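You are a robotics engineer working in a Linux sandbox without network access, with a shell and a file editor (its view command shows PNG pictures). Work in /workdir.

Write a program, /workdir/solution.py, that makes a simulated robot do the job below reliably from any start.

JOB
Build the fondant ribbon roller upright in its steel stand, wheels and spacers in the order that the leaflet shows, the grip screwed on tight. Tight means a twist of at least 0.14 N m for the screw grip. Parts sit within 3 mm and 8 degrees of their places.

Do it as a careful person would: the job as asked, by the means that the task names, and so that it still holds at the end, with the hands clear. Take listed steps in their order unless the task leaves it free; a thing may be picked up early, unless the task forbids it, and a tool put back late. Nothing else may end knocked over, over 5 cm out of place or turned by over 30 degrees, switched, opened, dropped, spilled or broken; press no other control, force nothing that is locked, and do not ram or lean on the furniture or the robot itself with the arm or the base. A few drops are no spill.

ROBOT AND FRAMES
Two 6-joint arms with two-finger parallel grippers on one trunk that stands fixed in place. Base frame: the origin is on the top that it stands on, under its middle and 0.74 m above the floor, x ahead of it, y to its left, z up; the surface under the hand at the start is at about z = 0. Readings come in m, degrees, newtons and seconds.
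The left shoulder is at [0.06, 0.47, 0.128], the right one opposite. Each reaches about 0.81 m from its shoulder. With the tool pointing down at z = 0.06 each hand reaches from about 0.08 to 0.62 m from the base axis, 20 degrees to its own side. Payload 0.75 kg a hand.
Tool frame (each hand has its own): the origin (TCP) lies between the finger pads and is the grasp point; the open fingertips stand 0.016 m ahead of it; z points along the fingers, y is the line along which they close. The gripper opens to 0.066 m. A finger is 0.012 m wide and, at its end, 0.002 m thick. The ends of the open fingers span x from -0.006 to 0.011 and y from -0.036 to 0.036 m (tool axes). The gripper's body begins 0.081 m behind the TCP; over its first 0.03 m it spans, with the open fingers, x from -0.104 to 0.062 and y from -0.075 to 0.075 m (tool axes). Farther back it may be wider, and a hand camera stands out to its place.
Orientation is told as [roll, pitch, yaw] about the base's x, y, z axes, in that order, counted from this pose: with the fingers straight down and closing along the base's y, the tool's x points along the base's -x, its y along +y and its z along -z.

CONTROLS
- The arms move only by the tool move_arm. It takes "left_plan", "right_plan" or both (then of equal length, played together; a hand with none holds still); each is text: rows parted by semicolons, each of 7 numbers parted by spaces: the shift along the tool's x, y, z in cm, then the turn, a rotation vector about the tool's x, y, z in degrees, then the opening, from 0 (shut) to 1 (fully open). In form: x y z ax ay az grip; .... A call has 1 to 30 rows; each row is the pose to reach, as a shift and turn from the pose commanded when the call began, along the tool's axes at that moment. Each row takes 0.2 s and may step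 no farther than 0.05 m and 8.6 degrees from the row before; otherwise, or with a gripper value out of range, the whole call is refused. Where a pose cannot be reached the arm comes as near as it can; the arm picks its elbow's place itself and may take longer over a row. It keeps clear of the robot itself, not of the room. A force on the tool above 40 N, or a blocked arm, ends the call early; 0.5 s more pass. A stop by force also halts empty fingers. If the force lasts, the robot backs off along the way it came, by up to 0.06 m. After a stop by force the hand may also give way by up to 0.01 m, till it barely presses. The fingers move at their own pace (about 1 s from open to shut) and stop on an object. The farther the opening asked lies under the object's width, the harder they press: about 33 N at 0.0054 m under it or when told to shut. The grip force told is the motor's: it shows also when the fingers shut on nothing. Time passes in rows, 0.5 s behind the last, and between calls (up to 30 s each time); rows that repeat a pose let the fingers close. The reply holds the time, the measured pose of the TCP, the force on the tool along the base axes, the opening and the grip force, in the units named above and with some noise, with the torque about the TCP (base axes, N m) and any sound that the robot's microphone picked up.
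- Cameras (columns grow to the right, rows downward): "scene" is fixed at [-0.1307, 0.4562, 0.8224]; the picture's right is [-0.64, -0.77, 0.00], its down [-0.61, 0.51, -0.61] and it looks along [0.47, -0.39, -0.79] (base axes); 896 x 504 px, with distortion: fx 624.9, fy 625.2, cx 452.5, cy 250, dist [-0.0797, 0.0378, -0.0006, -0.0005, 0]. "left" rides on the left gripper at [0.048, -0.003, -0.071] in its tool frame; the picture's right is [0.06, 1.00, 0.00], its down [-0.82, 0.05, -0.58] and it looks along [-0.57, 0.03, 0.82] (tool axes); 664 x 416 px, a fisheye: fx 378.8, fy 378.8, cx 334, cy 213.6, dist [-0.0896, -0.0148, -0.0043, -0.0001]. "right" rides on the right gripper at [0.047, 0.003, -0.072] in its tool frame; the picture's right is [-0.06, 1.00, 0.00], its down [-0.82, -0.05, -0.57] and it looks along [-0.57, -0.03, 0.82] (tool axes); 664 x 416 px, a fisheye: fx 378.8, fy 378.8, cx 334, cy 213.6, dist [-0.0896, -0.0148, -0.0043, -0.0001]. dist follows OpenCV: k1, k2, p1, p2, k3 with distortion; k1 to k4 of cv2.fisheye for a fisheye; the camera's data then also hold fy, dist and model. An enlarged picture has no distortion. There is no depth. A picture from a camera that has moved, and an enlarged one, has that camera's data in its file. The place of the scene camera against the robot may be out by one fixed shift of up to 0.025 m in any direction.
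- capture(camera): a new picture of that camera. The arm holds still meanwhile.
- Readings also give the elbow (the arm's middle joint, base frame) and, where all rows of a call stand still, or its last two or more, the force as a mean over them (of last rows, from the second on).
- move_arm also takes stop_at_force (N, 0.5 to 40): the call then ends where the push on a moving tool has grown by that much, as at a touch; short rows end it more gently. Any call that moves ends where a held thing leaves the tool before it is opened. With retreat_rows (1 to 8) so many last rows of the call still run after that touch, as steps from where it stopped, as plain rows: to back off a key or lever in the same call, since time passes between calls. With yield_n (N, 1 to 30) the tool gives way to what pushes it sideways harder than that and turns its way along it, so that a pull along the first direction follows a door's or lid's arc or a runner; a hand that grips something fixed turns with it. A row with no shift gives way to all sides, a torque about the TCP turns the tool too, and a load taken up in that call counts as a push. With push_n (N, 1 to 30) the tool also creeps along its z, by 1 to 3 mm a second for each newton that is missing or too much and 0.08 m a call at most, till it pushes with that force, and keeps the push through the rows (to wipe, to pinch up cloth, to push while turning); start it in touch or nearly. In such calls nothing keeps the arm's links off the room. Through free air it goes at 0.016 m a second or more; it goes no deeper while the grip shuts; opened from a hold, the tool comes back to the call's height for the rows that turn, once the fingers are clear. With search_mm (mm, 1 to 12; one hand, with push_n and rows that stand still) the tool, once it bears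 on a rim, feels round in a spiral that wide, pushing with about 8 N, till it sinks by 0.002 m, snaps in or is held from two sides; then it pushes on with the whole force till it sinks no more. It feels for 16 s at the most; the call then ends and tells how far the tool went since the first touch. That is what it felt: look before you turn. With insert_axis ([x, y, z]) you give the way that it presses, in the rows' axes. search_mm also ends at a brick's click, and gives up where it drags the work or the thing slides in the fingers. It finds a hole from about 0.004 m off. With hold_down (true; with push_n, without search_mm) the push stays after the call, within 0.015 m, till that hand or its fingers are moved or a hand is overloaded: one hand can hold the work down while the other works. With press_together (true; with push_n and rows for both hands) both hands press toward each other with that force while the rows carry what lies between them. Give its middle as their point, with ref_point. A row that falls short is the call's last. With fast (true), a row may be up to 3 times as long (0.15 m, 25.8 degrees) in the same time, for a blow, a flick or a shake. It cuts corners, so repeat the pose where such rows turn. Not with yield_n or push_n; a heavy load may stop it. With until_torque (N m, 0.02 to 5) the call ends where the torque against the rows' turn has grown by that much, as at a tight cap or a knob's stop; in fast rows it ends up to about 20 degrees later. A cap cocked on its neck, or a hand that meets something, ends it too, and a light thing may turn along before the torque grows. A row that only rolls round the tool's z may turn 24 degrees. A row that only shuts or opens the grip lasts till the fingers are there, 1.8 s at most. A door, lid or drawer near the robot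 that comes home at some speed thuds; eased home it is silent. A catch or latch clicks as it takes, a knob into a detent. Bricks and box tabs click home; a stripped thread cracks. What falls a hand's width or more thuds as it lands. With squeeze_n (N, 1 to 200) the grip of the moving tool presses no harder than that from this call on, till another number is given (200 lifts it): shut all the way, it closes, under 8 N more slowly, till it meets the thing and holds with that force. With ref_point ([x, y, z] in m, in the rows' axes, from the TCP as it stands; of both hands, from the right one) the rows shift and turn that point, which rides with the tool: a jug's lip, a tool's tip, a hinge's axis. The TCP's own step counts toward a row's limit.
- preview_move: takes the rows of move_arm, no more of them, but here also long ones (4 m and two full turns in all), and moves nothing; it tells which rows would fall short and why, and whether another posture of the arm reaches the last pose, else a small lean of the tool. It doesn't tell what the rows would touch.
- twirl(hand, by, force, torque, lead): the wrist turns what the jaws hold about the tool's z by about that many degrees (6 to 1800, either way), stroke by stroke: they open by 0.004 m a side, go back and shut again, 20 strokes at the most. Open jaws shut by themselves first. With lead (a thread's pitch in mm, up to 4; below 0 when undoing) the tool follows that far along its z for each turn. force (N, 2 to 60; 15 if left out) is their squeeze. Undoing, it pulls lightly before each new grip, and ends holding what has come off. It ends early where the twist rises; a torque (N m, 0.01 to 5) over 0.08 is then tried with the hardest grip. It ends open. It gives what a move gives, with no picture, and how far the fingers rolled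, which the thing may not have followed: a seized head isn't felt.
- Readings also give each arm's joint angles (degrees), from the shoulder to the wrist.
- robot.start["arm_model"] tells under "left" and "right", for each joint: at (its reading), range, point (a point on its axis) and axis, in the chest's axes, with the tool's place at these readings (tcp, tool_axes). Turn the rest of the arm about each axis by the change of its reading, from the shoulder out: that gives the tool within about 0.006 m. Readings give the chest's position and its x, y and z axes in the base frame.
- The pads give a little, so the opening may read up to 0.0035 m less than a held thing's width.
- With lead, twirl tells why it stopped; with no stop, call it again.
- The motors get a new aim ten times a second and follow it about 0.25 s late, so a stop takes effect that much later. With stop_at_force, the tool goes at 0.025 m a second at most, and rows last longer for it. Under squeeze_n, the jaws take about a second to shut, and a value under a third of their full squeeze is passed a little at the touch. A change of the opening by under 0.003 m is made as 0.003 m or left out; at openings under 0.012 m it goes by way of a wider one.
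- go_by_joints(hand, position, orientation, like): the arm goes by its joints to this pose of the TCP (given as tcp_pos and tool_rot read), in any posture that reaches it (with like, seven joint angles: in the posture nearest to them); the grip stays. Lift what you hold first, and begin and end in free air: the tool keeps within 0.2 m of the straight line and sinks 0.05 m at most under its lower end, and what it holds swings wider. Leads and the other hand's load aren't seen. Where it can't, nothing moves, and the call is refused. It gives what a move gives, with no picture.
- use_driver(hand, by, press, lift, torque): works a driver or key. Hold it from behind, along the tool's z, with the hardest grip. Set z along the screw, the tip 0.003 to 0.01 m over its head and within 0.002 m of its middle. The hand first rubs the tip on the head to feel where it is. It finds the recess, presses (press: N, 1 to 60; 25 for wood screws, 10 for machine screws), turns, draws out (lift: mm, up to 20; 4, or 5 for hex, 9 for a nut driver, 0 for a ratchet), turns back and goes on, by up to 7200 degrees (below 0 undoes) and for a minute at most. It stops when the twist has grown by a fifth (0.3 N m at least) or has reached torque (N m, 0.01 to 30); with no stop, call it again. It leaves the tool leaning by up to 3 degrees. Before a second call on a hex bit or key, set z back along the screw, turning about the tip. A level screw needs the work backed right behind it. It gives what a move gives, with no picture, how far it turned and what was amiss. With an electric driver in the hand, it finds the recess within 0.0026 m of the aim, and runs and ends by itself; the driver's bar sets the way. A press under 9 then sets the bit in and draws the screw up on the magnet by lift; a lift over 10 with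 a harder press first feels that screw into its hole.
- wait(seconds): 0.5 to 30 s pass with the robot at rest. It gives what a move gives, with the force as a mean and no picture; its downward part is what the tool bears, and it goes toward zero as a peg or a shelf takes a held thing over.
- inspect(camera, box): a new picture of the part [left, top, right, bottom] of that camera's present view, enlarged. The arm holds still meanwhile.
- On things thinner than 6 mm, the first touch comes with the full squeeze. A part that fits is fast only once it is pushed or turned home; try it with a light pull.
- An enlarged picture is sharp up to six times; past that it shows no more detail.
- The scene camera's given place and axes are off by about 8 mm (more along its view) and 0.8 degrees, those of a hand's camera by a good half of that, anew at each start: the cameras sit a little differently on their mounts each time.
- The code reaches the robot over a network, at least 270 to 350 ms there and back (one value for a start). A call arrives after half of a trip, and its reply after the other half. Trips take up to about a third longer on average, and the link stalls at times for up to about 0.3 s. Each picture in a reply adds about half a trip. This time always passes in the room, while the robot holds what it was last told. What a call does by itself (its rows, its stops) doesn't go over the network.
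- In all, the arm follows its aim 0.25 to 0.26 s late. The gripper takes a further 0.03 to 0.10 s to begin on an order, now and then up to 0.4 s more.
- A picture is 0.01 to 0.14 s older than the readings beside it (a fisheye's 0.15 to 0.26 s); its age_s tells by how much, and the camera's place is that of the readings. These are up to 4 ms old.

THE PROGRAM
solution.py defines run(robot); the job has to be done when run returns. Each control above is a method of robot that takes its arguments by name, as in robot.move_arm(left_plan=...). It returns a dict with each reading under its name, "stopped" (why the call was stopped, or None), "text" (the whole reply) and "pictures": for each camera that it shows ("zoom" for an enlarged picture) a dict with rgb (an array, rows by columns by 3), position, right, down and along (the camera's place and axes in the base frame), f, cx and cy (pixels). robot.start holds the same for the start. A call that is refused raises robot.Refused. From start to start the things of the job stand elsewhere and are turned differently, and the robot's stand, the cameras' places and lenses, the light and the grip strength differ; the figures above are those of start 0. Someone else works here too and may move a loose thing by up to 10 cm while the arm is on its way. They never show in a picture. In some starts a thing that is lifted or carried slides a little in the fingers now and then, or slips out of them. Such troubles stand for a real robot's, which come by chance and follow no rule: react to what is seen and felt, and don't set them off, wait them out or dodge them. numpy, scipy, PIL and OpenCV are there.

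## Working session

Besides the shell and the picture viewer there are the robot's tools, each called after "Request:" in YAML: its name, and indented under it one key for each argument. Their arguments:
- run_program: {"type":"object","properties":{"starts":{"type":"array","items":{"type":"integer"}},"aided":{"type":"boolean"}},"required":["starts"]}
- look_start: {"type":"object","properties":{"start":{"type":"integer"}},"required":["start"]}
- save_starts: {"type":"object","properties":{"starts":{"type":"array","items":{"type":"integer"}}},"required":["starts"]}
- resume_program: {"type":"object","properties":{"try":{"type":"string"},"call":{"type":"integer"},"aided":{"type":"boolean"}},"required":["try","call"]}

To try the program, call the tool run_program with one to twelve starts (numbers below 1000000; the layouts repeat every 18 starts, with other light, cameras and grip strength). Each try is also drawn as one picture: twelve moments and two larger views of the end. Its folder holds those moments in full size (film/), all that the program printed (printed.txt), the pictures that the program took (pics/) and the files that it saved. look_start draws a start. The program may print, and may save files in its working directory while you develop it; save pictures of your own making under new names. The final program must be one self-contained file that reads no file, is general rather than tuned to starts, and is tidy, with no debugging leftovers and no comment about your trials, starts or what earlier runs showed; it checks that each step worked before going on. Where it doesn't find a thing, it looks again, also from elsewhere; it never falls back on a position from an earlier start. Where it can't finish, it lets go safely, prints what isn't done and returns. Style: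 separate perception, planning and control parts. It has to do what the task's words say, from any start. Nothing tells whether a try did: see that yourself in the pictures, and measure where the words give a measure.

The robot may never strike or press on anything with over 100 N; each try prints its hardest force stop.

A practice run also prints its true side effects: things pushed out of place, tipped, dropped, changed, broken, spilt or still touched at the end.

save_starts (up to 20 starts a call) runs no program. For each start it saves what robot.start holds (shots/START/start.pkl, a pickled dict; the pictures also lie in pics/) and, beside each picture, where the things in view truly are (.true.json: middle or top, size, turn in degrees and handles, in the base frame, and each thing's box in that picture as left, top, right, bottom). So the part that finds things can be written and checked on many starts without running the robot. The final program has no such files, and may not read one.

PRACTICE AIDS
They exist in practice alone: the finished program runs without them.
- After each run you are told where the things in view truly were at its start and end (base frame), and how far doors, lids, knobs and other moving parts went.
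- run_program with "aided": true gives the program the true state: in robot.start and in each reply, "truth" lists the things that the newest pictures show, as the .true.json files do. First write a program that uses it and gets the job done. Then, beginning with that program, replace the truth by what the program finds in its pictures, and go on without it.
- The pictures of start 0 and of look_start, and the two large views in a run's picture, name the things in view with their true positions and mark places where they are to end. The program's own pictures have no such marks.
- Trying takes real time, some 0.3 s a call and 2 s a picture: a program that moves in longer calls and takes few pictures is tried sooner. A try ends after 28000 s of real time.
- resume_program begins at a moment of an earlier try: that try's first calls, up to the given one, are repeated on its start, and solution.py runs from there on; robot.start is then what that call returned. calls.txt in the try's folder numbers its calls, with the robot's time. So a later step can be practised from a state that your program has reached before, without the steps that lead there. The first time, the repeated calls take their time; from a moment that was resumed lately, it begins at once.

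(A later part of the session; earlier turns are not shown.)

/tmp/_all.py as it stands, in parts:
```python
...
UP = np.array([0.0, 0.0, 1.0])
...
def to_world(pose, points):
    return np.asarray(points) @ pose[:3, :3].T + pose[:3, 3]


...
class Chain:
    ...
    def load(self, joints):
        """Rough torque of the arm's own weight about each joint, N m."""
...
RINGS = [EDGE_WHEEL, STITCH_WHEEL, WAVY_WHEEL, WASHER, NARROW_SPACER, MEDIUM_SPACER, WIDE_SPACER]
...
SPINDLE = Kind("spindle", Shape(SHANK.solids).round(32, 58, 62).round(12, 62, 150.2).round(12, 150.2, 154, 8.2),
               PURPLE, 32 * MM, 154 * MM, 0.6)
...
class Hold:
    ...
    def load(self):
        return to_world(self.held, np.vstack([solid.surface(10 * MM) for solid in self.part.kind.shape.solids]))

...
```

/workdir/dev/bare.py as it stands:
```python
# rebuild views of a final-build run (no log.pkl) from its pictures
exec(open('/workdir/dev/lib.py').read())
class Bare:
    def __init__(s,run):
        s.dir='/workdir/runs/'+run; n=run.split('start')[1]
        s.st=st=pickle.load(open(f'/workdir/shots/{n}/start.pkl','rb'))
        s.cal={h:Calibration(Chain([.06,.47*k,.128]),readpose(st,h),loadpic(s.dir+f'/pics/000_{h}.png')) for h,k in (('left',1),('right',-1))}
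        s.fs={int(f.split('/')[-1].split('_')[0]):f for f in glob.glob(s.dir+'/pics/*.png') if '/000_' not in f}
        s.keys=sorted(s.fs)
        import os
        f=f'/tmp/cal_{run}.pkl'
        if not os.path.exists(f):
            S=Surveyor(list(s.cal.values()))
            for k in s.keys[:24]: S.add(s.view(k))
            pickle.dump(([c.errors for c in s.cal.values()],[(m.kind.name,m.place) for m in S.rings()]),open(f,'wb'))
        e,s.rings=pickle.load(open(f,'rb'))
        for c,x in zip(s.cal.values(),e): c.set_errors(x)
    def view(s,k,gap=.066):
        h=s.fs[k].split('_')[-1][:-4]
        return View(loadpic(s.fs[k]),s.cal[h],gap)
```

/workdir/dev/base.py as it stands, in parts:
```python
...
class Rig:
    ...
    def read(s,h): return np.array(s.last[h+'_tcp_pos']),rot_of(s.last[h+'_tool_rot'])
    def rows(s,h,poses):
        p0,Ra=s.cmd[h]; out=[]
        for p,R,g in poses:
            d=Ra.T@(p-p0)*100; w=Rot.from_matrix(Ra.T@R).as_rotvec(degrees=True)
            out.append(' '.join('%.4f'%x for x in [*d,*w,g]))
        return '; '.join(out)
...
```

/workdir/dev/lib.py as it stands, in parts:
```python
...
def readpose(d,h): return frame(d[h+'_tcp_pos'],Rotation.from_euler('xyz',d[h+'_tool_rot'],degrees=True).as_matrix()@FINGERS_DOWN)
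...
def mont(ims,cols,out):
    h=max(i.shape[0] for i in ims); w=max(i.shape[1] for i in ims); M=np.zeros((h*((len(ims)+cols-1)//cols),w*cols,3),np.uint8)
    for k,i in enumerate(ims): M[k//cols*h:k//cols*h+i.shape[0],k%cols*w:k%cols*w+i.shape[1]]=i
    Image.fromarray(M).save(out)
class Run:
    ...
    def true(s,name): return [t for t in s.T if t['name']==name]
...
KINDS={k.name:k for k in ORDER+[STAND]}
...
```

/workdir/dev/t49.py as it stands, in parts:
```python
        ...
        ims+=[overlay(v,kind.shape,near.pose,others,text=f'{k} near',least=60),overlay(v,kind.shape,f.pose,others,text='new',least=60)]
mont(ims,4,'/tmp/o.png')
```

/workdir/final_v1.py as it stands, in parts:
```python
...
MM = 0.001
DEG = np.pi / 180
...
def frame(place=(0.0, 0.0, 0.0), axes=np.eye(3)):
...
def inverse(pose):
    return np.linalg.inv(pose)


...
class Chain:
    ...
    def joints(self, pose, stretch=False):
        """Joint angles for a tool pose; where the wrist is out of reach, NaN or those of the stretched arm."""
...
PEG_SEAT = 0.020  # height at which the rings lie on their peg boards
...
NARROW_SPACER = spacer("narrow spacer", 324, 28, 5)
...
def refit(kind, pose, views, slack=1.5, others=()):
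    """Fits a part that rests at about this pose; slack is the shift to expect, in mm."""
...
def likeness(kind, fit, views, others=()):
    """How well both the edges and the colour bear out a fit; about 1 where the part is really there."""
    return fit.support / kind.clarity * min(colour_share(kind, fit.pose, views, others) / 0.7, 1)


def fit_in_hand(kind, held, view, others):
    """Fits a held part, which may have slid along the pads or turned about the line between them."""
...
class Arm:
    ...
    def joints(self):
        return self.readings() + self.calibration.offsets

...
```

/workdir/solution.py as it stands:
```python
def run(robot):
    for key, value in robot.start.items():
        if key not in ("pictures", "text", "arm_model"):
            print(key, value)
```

```bash
cd /workdir; export OMP_NUM_THREADS=1 OPENBLAS_NUM_THREADS=1; cp final_v1.py solution.py
cat > dev/t51.py <<'EOF'
exec(open('/workdir/dev/bare.py').read())
B=Bare('016_start1025')
K=NARROW_SPACER
v=B.view(149,.044); p=[p for n,p in B.rings if n=='narrow spacer'][0]
f=refit(K,frame([*p[:2],PEG_SEAT]),[v],2.5)
c=B.cal['left']; rp=readpose({'left_tcp_pos':[0.2493, -0.1188, 0.0354],'left_tool_rot':[1.9, -31.0, -77.8]},'left')
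tool=c.tool(c.read_chain.joints(rp,stretch=True)); held=inverse(tool)@f.pose
print('held',held[:3,3]/MM, held[:3,2])
for k in (158,161,165):
    v=B.view(k,.0266); fit=fit_in_hand(K,held,v,()); held=inverse(v.tool)@fit.pose
    print(f"{likeness(K,fit,[v]):.2f} tilt {np.arccos(-held[2,2])/DEG:3.0f} {held[:3,3]/MM}")
EOF
python dev/t51.py
cat runs/016_start1015/printed.txt runs/016_start1022/printed.txt; tail -150 runs/016_start1015/calls.txt | awk '{printf "%s:%s:%s ",$1,$2,substr($4,1,4)}'; echo; ls runs/016_start1015/pics/*.png | tail -70 | sed 's/.*\///' | tr '\n' ' '
```

```text
held [3.29 3.03 9.68] [-0.5   0.02 -0.87]
0.55 tilt  60 [4.95 3.03 9.55]
0.39 tilt  59 [4.44 2.97 9.16]
0.54 tilt  64 [ 9.99  3.02 13.5 ]
Step 13: the left arm stopped: stopped in row 7 (left hand): the held thing left the tool; the commanded pose is now the measured one.
Step 13: no hand has room to move the screw grip.
The screw grip took a twist of 0.21 N m.
The roller is built.
Step 13: the screw grip is not where it was.
The screw grip took a twist of 0.23 N m.
The roller is built.
413:881.7:capt 414:885.4:move 415:885.8:capt 416:887.9:move 417:888.3:capt 418:894.2:move 419:900.1:move 420:900.5:capt 421:902.7:move 422:903.1:capt 423:906.3:move 424:906.7:capt 425:908.7:move 426:909.1:capt 427:913.7:move 428:914.1:capt 429:916.1:move 430:916.5:capt 431:921.5:move 432:921.9:capt 433:923.9:move 434:924.3:capt 435:930.6:move 436:931.0:capt 437:933.1:move 438:933.6:capt 439:937.4:move 440:937.9:capt 441:940.0:move 442:940.4:capt 443:960.1:move 444:966.1:move 445:971.1:move 446:971.5:capt 447:973.5:move 448:974.8:move 449:976.1:move 450:977.4:move 451:978.7:move 452:980.0:move 453:981.6:move 454:983.0:move 455:984.3:move 456:985.6:move 457:987.4:move 458:989.9:move 459:998.1:move 460:998.5:capt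 461:1002.4:move 462:1004.3:move 463:1006.2:move 464:1008.2:move 465:1022.0:move 466:1022.4:capt 467:1024.2:move 468:1025.5:move 469:1026.8:move 470:1028.5:move 471:1029.8:move 472:1031.5:move 473:1034.0:move 474:1040.7:move 475:1045.4:move 476:1045.8:capt 477:1049.3:move 478:1051.4:move 479:1053.7:move 480:1056.0:move 481:1062.1:move 482:1066.4:move 483:1072.0:move 484:1072.4:capt 485:1074.3:move 486:1076.0:move 487:1077.2:move 488:1078.5:move 489:1080.2:move 490:1082.7:move 491:1089.0:move 492:1089.4:capt 493:1092.6:move 494:1093.2:capt 495:1094.9:move 496:1096.2:move 497:1097.5:move 498:1099.2:move 499:1100.5:move 500:1107.0:move 501:1108.3:wait 502:1110.0:move 503:1116.6:move 504:1118.8:move 505:1129.6:move 506:1131.0:wait 507:1132.5:move 508:1139.0:move 509:1141.3:move 510:1150.8:move 511:1152.2:wait 512:1153.7:move 513:1160.3:move 514:1162.5:move 515:1172.3:move 516:1173.7:wait 517:1175.2:move 518:1181.8:move 519:1184.0:move 520:1193.1:move 521:1194.5:wait 522:1196.2:move 523:1202.7:move 524:1205.0:move 525:1214.5:move 526:1215.9:wait 527:1217.4:move 528:1223.9:move 529:1226.3:move 530:1236.3:move 531:1237.7:wait 532:1239.4:move 533:1246.0:move 534:1248.5:move 535:1255.7:move 536:1257.1:wait 537:1258.6:move 538:1265.1:move 539:1267.2:move 540:1275.9:move 541:1277.3:wait 542:1278.9:move 543:1285.5:move 544:1287.8:move 545:1296.1:move 546:1297.4:wait 547:1299.0:move 548:1305.5:move 549:1308.0:move 550:1310.9:move 551:1312.0:go_b 552:1313.5:move 553:1316.2:move 554:1317.9:move 555:1319.2:move 556:1320.6:wait 557:1321.9:move 558:1323.3:wait 559:1324.8:move 560:1326.8:move 561:1327.3:capt 562:1332.5:move 
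303_left.png 305_left.png 315_left.png 317_left.png 321_left.png 325_left.png 328_left.png 340_left.png 342_left.png 347_left.png 351_left.png 353_left.png 361_left.png 368_left.png 385_left.png 387_left.png 389_left.png 391_left.png 393_left.png 395_left.png 397_left.png 399_left.png 402_left.png 404_left.png 406_left.png 408_left.png 411_right.png 413_right.png 415_right.png 417_right.png 419_right.png 421_right.png 423_right.png 426_right.png 428_right.png 430_right.png 432_right.png 434_right.png 440_right.png 442_right.png 444_right.png 446_right.png 448_right.png 450_right.png 452_right.png 454_right.png 456_right.png 458_right.png 460_right.png 462_right.png 466_left.png 468_left.png 470_left.png 472_left.png 474_left.png 476_left.png 478_left.png 480_left.png 482_left.png 484_left.png 486_left.png 488_left.png 493_right.png 507_right.png 514_right.png 524_right.png 532_left.png 541_left.png 543_left.png 613_left.png 
```

View /workdir/runs/016_start1015/film.png

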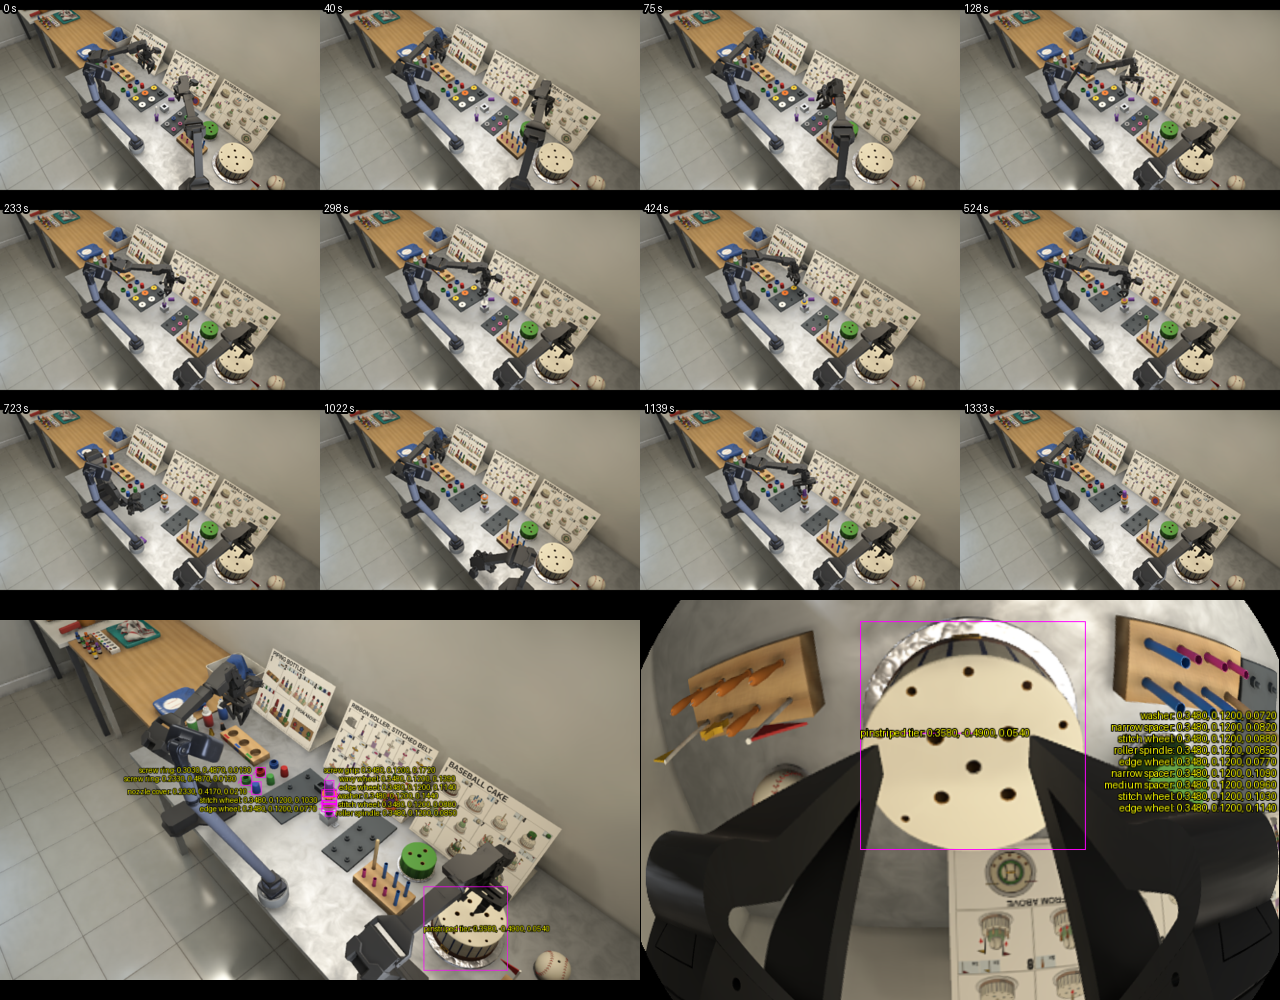

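```bash
cd /workdir; export OMP_NUM_THREADS=1 OPENBLAS_NUM_THREADS=1
sed -n 335,395p runs/016_start1015/calls.txt | awk '{printf "%s:%s:%s ",$1,$2,substr($4,1,4)}'; echo
cat > dev/t52.py <<'EOF'
exec(open('/workdir/dev/lib.py').read())
run=sys.argv[1]; ims=[]
for k in sys.argv[2:]:
    f=glob.glob(f'/workdir/runs/{run}/pics/{k}_*.png')[0]
    im=cv2.resize(np.array(Image.open(f).convert('RGB')),(498,312)); cv2.putText(im,f.split('/')[-1],(3,16),0,.6,(255,0,0),2); ims.append(im)
mont(ims,3,'/tmp/o.png')
EOF
python dev/t52.py 016_start1015 351 353 361 368 385 387 402 411 493 507 514 524
```

```text
335:715.3:move 336:716.9:move 337:719.4:move 338:722.8:move 339:723.9:go_b 340:725.6:move 341:728.7:move 342:733.9:move 343:734.5:capt 344:736.5:move 345:736.9:capt 346:740.2:move 347:740.6:capt 348:742.5:move 349:742.9:capt 350:747.5:move 351:747.9:capt 352:749.9:move 353:750.3:capt 354:755.3:move 355:755.7:capt 356:757.6:move 357:758.0:capt 358:764.2:move 359:764.6:capt 360:766.7:move 361:767.0:capt 362:770.9:move 363:771.2:capt 364:773.4:move 365:773.7:capt 366:779.0:move 367:784.9:move 368:785.2:capt 369:787.3:move 370:787.7:capt 371:791.0:move 372:791.3:capt 373:793.4:move 374:793.7:capt 375:796.8:move 376:797.1:capt 377:799.2:move 378:799.6:capt 379:803.5:move 380:803.9:capt 381:805.9:move 382:806.3:capt 383:812.5:move 384:812.9:capt 385:815.1:move 386:815.4:capt 387:819.1:move 388:819.5:capt 389:821.7:move 390:822.1:capt 391:840.8:move 392:842.5:move 393:847.1:move 394:851.0:move 395:851.4:capt 
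```

View /tmp/o.png

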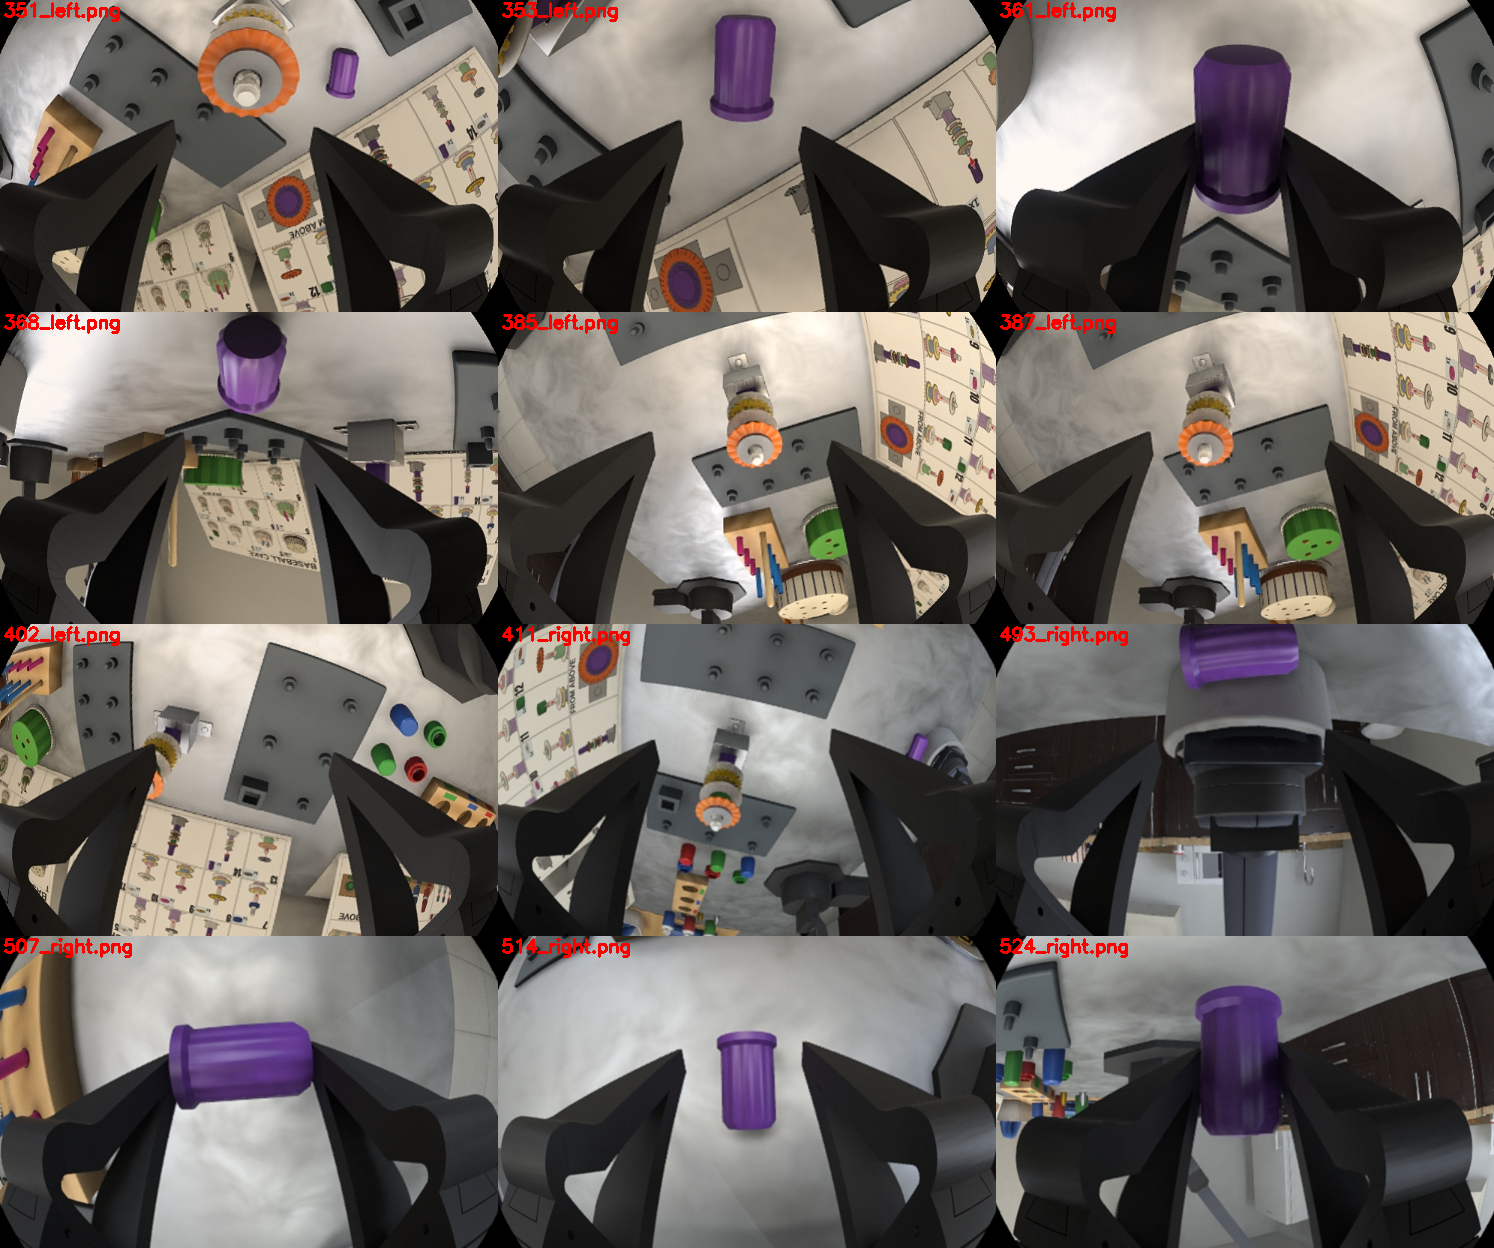

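```bash
cd /workdir; export OMP_NUM_THREADS=1 OPENBLAS_NUM_THREADS=1
ls runs/016_start1022/pics/*.png | tail -48 | sed 's/.*\///' | tr '\n' ' '; echo; python - <<'EOF'
import json
T=json.load(open('/workdir/shots/1022/pics/000_scene.true.json'))
T=T['things'] if isinstance(T,dict) else T
for t in T:
    if 'grip' in t['name']: print(t)
EOF
```

```text
276_left.png 289_left.png 292_left.png 295_left.png 299_left.png 301_left.png 311_left.png 313_left.png 316_left.png 320_left.png 322_left.png 335_left.png 337_left.png 341_left.png 345_left.png 349_right.png 360_right.png 368_right.png 373_right.png 375_right.png 377_right.png 379_right.png 381_right.png 383_right.png 385_right.png 387_right.png 389_right.png 391_right.png 393_right.png 395_right.png 399_left.png 401_left.png 403_left.png 405_left.png 407_left.png 409_left.png 411_left.png 413_left.png 415_left.png 417_left.png 420_left.png 422_left.png 425_right.png 436_right.png 444_left.png 453_left.png 455_left.png 529_left.png 
{'name': 'screw grip', 'centre': [0.16, 0.013, 0.015], 'size': [0.032, 0.032, 0.048], 'yaw': -136.0, 'tilt': 93, 'foot_top_z': [-0.003, 0.033], 'box': [396, 350, 427, 378]}
```

```bash
cd /workdir; export OMP_NUM_THREADS=1 OPENBLAS_NUM_THREADS=1; python dev/t52.py 016_start1022 345 349 360 368 373 425 436 444 453
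```

```text
(no output)
```

View /tmp/o.png

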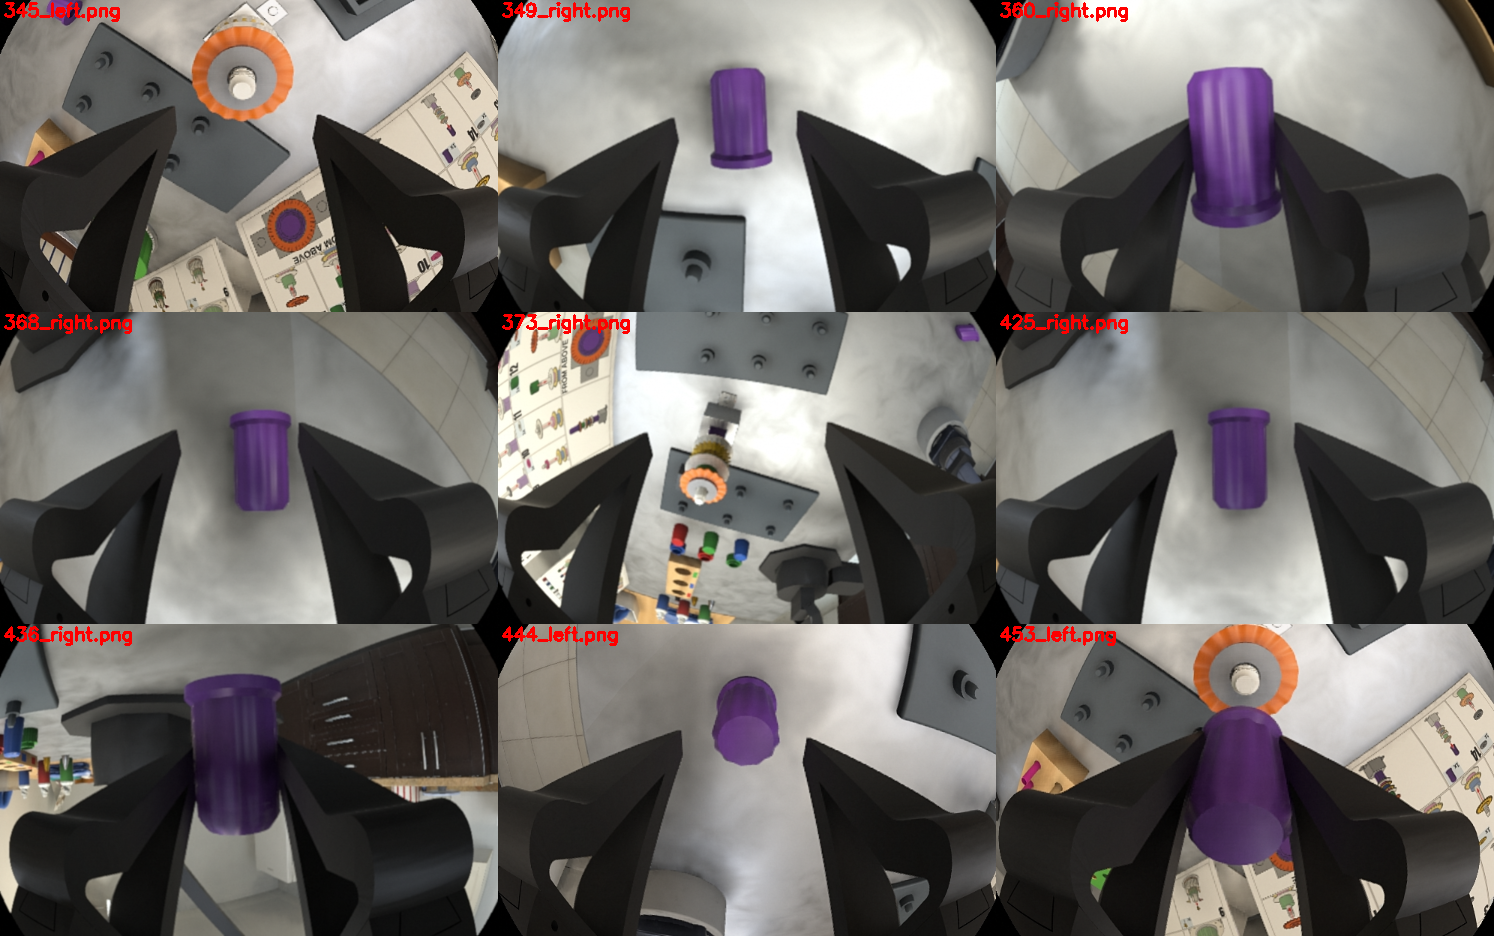

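```bash
cd /workdir; export OMP_NUM_THREADS=1 OPENBLAS_NUM_THREADS=1; cat dev/harness.py | head -90; cat dev/t49.py; grep -n "PINCH\|PAD_X" src/[a-c]*.py; cat dev/ed.py
```

```text
import pickle as _pk, time as _tm, os as _os, traceback as _tb
np.set_printoptions(linewidth=200,suppress=True,precision=1)
_R=None; _N=[0]; _OUT=[]
def _say(s): _OUT.append(s); open('trace.txt','a').write(s+'\n')
class _P(_pk.Pickler):
    def persistent_id(s,o):
        if isinstance(o,Logged): return ('robot',)
        if isinstance(o,type) and globals().get(o.__name__) is o and o.__module__==Job.__module__: return ('g',o.__name__)
        if isinstance(o,(Kind,Grasp)): return next((('g',k) for k,v in globals().items() if v is o),None)
class _U(_pk.Unpickler):
    def persistent_load(s,p): return _R if p[0]=='robot' else globals()[p[1]]
def checkpoint(job,tag,extra={}):
    for a in job.arms: a.reply={k:v for k,v in a.reply.items() if k!='pictures'}
    n=_R.base+_R.calls(); _P(open(f'ck_{n}_{tag}.pkl','wb')).dump((job,extra,n,_R.st)); _say(f'== {tag} call {n} t={_R.t:.0f}')
def trace(tag,view=None,kind=None,fit=None,before=None,others=(),**kw):
    s=''
    if tag=='trouble':
        import sys; _say(f'!! {sys.exc_info()[1]} @{[f.name for f in _tb.extract_tb(sys.exc_info()[2])][1:]}'); return checkpoint(kw['job'],'trouble')
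    if tag=='rate':
        if not .3<kw['score']<.75: return
        kw['kind']=kind; del kw['quiet']
    if view is not None:
        shape=getattr(kind,'shape',kind); lk=likeness(kind,fit,[view],others) if kind in ORDER else fit.support
        _N[0]+=1; d=fit.pose@inverse(before)
        s=f'#{_N[0]} c{_R.base+_R.calls()} {getattr(kind,"name","")[:6]} lk {lk:.2f} sup {fit.support:.2f}/{fit.count} moved {(fit.pose[:3,3]-before[:3,3])/MM} {rotation_vector(d[:3,:3])/DEG}'
        P=view.project(EdgeSearch(shape,fit.pose,[view],.002,others).points); P=P if len(P) else view.project(fit.pose[:3,3])[None]
        c=(P.min(0)+P.max(0))/2; r=max((P.max(0)-P.min(0)).max()*.75,45); k=150/r
        im=cv2.warpAffine(view.rgb,np.array([[k,0,150-k*c[0]],[0,k,150-k*c[1]]]),(300,300),flags=cv2.INTER_CUBIC)
        for u,v in (P-c)*k+150: cv2.circle(im,(int(round(u)),int(round(v))),1,(255,0,0),-1)
        cv2.putText(im,f'{_N[0]} {tag} {lk:.2f}',(3,14),0,.5,(0,160,0),2); cv2.imwrite(f'tr_{_N[0]:03d}.jpg',im[...,::-1])
        _R.note(tag,n=_N[0],kind=getattr(kind,'name',''),pose=fit.pose,before=before,tool=view.tool,cam=view.pose,support=fit.support,lk=lk,count=fit.count)
    _say(f' {tag} {s} '+' '.join(f'{k}={round(v,4) if isinstance(v,float) else v}' for k,v in kw.items()).replace('array',''))
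class Logged:
    def __init__(s,r): s._r=r; s.start=r.start; s.Refused=r.Refused; s.st=s.strip(r.start); s.log=[('start',{},s.st)]; s.t=0; s.base=0
    def strip(s,r):
        d={k:v for k,v in r.items() if k!='pictures'}
        d['pictures']={c:{k:v for k,v in p.items() if k!='rgb'} for c,p in r.get('pictures',{}).items()}
        return d
    def calls(s): return sum(e[0] not in('note','start') for e in s.log)
    def note(s,tag,**kw): s.log.append(('note',dict(tag=tag,**kw),{'pictures':{}}))
    def save(s): _pk.dump(s.log,open('log.pkl','wb'))
    def __getattr__(s,name):
        def f(**kw):
            t=_tm.time(); r=getattr(s._r,name)(**kw); d=s.strip(r); d['real']=_tm.time()-t; s.t=d.get('t',s.t); s.log.append((name,kw,d))
            if d.get('stopped'): _say(f'   stop c{s.base+s.calls()} {name}: {d["stopped"]}')
            snd=[l for l in d.get('text','').split('\n') if 'sound' in l or 'heard' in l]
            if snd: _say(f'   c{s.base+s.calls()} {snd}')
            if s.t>TLIMIT: raise KeyboardInterrupt
            return r
        return f
TLIMIT=2300
def restore(path):
    job,extra,n,st=_U(open(path,'rb')).load(); _R.base=n; _R.st=st; _R.log[0]=('start',{},st); return job,extra
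def run(robot):
    global _R
    cv2.setNumThreads(1); _R=Logged(robot)
    try: dev_run(_R)
    except BaseException: print(_tb.format_exc()[-500:]); _say(_tb.format_exc())
    finally: _R.save(); print('cpu',round(_tm.process_time()),'t',_R.t)
def dev_run(robot):
    job=restore(RESUME)[0] if RESUME else Job(robot)
    for k in range(FIRST,min(LAST,len(ORDER))+1):
        job.reach_stage(k); checkpoint(job,str(k))
    job.withdraw(); print('DONE')
exec(open('/workdir/dev/lib.py').read())
ims=[]
for run,k in (('012_start57',17),('012_start57',29),('012_start57',65),('012_start58',13),('012_start60',51),('012_start67',15)):
    for n in notes(run,['hand']):
        if n['n']!=k: continue
        kind=KINDS[n['kind']]
        v=n['view'](); held=inverse(v.tool)@n['before']
        ck=sorted(glob.glob(f'/workdir/runs/{run}/ck_*_1.pkl'))[0]
        class U(pickle.Unpickler):
            def persistent_load(s,p): return None if p[0]=='robot' else globals()[p[1]]
        job=U(open(ck,'rb')).load()[0]; others=[(SPINDLE.shape,job.scene.axis)]
        f=fit_in_hand(kind,held,v,others)
        pose=n['before']; near=fit_shape(kind.shape,pose,[v],freedom((2, 0.5, 1.5), (1.5, 4, 0), v.tool[:3, :3], to_world(v.tool, PINCH) - pose[:3, 3]),others)
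        print(run,k,'z',n['before'][2,3],'near',near.support,near.count,likeness(kind,near,[v],others),'new',f.support,f.count,likeness(kind,f,[v],others),np.arccos(f.pose[2,2])/DEG)
        ims+=[overlay(v,kind.shape,near.pose,others,text=f'{k} near',least=60),overlay(v,kind.shape,f.pose,others,text='new',least=60)]
mont(ims,4,'/tmp/o.png')
src/c_shapes.py:172:PAD_X = 3 * MM  # the middle of the finger pads, along the tool's x
src/c_shapes.py:173:PINCH = np.array([PAD_X, 0, 8 * MM])  # where the pads press on a part
def sub(f,a,b,cnt=1):
    f='/workdir/'+f if not f.startswith('/') else f
    s=open(f).read(); assert a in s,(f,a); open(f,'w').write(s.replace(a,b) if cnt==0 else s.replace(a,b,cnt))
```

```bash
cd /workdir; export OMP_NUM_THREADS=1 OPENBLAS_NUM_THREADS=1
cat > dev/t53.py <<'EOF'
exec(open('/workdir/dev/lib.py').read())
import collections
lks=collections.defaultdict(list)
for d in sorted(glob.glob('/workdir/runs/015_*')+glob.glob('/workdir/runs/012_*')):
    L=pickle.load(open(d+'/log.pkl','rb')); first=False; rows=collections.defaultdict(list); side=None
    for n,kw,r in L:
        if n=='capture': side=kw['camera']
        if n!='note': continue
        if kw['tag']=='take': first=True
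        if kw['tag']=='hand':
            K=KINDS[kw['kind']]; c=UP*(0.1 if K is SPINDLE else K.height/2)
            y0=to_world(inverse(kw['tool'])@kw['before'],c)[1]/MM; y1=to_world(inverse(kw['tool'])@kw['pose'],c)[1]/MM
            lks[K.name].append(kw['lk'])
            if K in RINGS: rows[side,first].append((y0,y1))
            first=False
    print(d.split('/')[-1],end=' ')
    for h in ('left','right'):
        if rows[h,True]:
            a=np.array(rows[h,True]); b=np.array(rows[h,False] or [(0,0)])
            print(f'{h}: first y0 {a[:,0].mean():5.2f} max {np.abs(a[:,0]).max():4.2f}; later y1 {np.median(b[:,1]):5.2f}±{b[:,1].std():4.2f} |',end=' ')
    print()
for k,v in lks.items(): print(k,len(v),np.percentile(v,[0,2,10,50,90]))
EOF
python dev/t53.py
```

```text
012_start54 left: first y0 -0.12 max 1.07; later y1 -0.06±0.06 | right: first y0  0.18 max 0.51; later y1 -0.04±0.04 | 
012_start56 left: first y0 -0.02 max 0.96; later y1  0.24±0.05 | right: first y0 -0.55 max 0.55; later y1 -0.03±0.00 | 
012_start57 left: first y0  0.19 max 4.47; later y1 -0.02±1.10 | 
012_start58 left: first y0  0.27 max 1.78; later y1  0.09±0.17 | 
012_start60 left: first y0  0.18 max 0.70; later y1  0.09±0.05 | 
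012_start62 left: first y0  0.13 max 0.82; later y1 -0.01±0.04 | right: first y0 -0.14 max 0.70; later y1 -0.01±0.05 | 
012_start66 left: first y0 -0.35 max 0.59; later y1  0.18±0.12 | right: first y0  0.32 max 1.04; later y1 -0.16±0.05 | 
012_start67 left: first y0  0.07 max 0.58; later y1  0.05±0.10 | right: first y0 -0.11 max 0.75; later y1 -0.02±0.03 | 
012_start68 left: first y0  0.09 max 1.24; later y1  0.15±0.06 | 
012_start71 left: first y0  0.13 max 1.35; later y1  0.09±0.09 | right: first y0  0.40 max 0.40; later y1 -0.03±0.07 | 
015_start72 left: first y0  0.21 max 1.05; later y1 -0.09±0.17 | right: first y0  0.79 max 0.79; later y1 -0.06±0.03 | 
015_start74 left: first y0 -0.30 max 0.73; later y1  0.10±0.08 | right: first y0  0.21 max 0.21; later y1 -0.16±0.02 | 
015_start75 left: first y0  0.10 max 0.81; later y1  0.02±0.06 | 
015_start77 left: first y0 -0.10 max 0.86; later y1  0.05±0.06 | 
015_start78 left: first y0 -0.07 max 0.67; later y1  0.05±0.06 | 
015_start80 left: first y0 -0.12 max 0.32; later y1  0.01±0.09 | right: first y0 -0.36 max 0.84; later y1  0.06±0.11 | 
015_start81 left: first y0  0.03 max 0.79; later y1  0.11±0.04 | 
015_start84 left: first y0 -0.22 max 0.72; later y1  0.05±0.11 | right: first y0  0.31 max 1.25; later y1 -0.10±0.11 | 
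015_start85 left: first y0  0.09 max 0.28; later y1  0.08±0.09 | right: first y0  0.29 max 1.22; later y1 -0.13±0.04 | 
015_start88 left: first y0 -0.18 max 0.68; later y1  0.01±0.11 | right: first y0 -1.53 max 1.53; later y1 -0.02±0.01 | 
spindle 78 [0.65 0.71 0.85 1.   1.08]
washer 117 [0.46 0.54 0.61 0.78 0.91]
edge wheel 128 [0.48 0.59 0.73 0.91 1.08]
narrow spacer 129 [0.16 0.45 0.69 0.82 0.94]
stitch wheel 128 [0.65 0.67 0.73 0.82 0.91]
medium spacer 68 [0.73 0.75 0.8  0.86 0.96]
wide spacer 57 [0.73 0.77 0.79 0.96 1.07]
wavy wheel 61 [0.76 0.77 0.83 0.91 0.99]
screw grip 66 [0.34 0.46 0.64 0.8  1.02]
```

```bash
cd /workdir; export OMP_NUM_THREADS=1 OPENBLAS_NUM_THREADS=1; cp -r src src_016; cat src/a_head.py; grep -n "class Part" -A22 src/c_shapes.py; grep -n "def shifted" -A6 src/b_geometry.py; grep -n "def tool_axes" -A6 src/b_geometry.py
grep -h "^!!" runs/01[0-5]_*/trace.txt | sed 's/@.*//' | cut -c1-110 | sort | uniq -c | sort -rn; grep -l "left the tool\|do not hold" runs/01[0-6]_*/trace.txt runs/016_*/printed.txt
```

```text
"""Builds the fondant ribbon roller in its stand with a two-armed robot.

The program has five parts: the parts' shapes and the arms' geometry, perception
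(pictures to poses and obstacles), planning (grasps and paths), control (moves on
soft joints) and the job itself. Lengths are in metres and angles in radians,
except where a name or a comment says degrees.
"""
import contextlib
import copy
import functools
import itertools
from collections import namedtuple

import cv2
import numpy as np
from scipy import ndimage
from scipy.optimize import least_squares, minimize
from scipy.spatial import ConvexHull, cKDTree
from scipy.spatial.transform import Rotation

MM = 0.001
DEG = np.pi / 180
UP = np.array([0.0, 0.0, 1.0])


class Trouble(Exception):
    """A step did not work out; the message says what was seen or felt."""


class Stopped(Trouble):
    """The robot ended a move early."""


158:class Part:
159-    """A thing of known shape, and where it is believed to be."""
160-
161-    def __init__(self, kind, pose):
162-        self.kind, self.pose = kind, pose
163-
164-    def corners(self):
165-        return to_world(self.pose, np.vstack([solid.corners for solid in self.kind.shape.solids]))
166-
167-    def distance(self, points):
168-        return np.min([solid.distance(to_local(self.pose, points)) for solid in self.kind.shape.solids], 0)
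169-
170-
171-FULL_GAP = 0.066
172-PAD_X = 3 * MM  # the middle of the finger pads, along the tool's x
173-PINCH = np.array([PAD_X, 0, 8 * MM])  # where the pads press on a part
174-FINGERTIP = np.array([[8.6, 2.6, 15.6], [-1.2, 0.06, 16.2]]) * MM  # two corners of the end of a shut finger
175-
176-
177-def both_fingers(points, gap):
178-    points = np.asarray(points) + [0, gap / 2, 0]
179-    return points, points * [1, -1, 1]
180-
41:def shifted(pose, offset):
42-    return frame(offset) @ pose
43-
44-
45-def to_world(pose, points):
46-    return np.asarray(points) @ pose[:3, :3].T + pose[:3, 3]
47-
66:def tool_axes(yaw, tilt=0.0, side=0.0):
67-    """Fingers down, then leaning by tilt (about the closing line) toward the direction yaw."""
68-    return about(2, yaw) @ about(1, -np.asarray(tilt)) @ about(0, side) @ FINGERS_DOWN
69-
70-
71-class Chain:
72-    """Kinematics of one arm: turn, shoulder, elbow and a three-joint wrist."""
     30 !! the spindle did not go into the socket 
     10 !! the hand has no room to put the part down 
      8 !! the arm has no free way 
      7 !! the left hand cannot rise from where it is 
      5 !! the medium spacer is not where it was 
      4 !! the stitch wheel is not where it was 
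      3 !! the washer cannot be made out between the fingers 
      3 !! the stitch wheel did not go onto the rod 
      3 !! the narrow spacer cannot be made out between the fingers 
      3 !! the medium spacer is not seen in its place 
      3 !! no loose washer was found 
      2 !! the screw grip is not where it was 
      2 !! the medium spacer did not go onto the rod 
      2 !! the left arm stopped: stopped in row 16 (left hand): the held thing left the tool; the commanded pose is no
      2 !! the edge wheel did not go onto the rod 
      1 !! the wavy wheel did not go onto the rod 
      1 !! the washer has caught on the spindle 
      1 !! the washer did not go onto the rod 
      1 !! the spindle is not seen in its place 
      1 !! the screw grip cannot be made out between the fingers 
      1 !! the narrow spacer is not seen in its place 
      1 !! the narrow spacer did not go onto the rod 
      1 !! the medium spacer has caught on the spindle 
      1 !! the left arm stopped: stopped in row 18 (left hand): the held thing left the tool; the commanded pose is no
      1 !! the left arm stopped: stopped in row 15 (left hand): the held thing left the tool; the commanded pose is no
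      1 !! the fingers did not get the screw grip 
      1 !! the edge wheel is not seen in its place 
      1 !! no hand has room to move the narrow spacer 
runs/012_start62/trace.txt
runs/012_start68/trace.txt
runs/012_start71/trace.txt
runs/016_start1015/printed.txt
```

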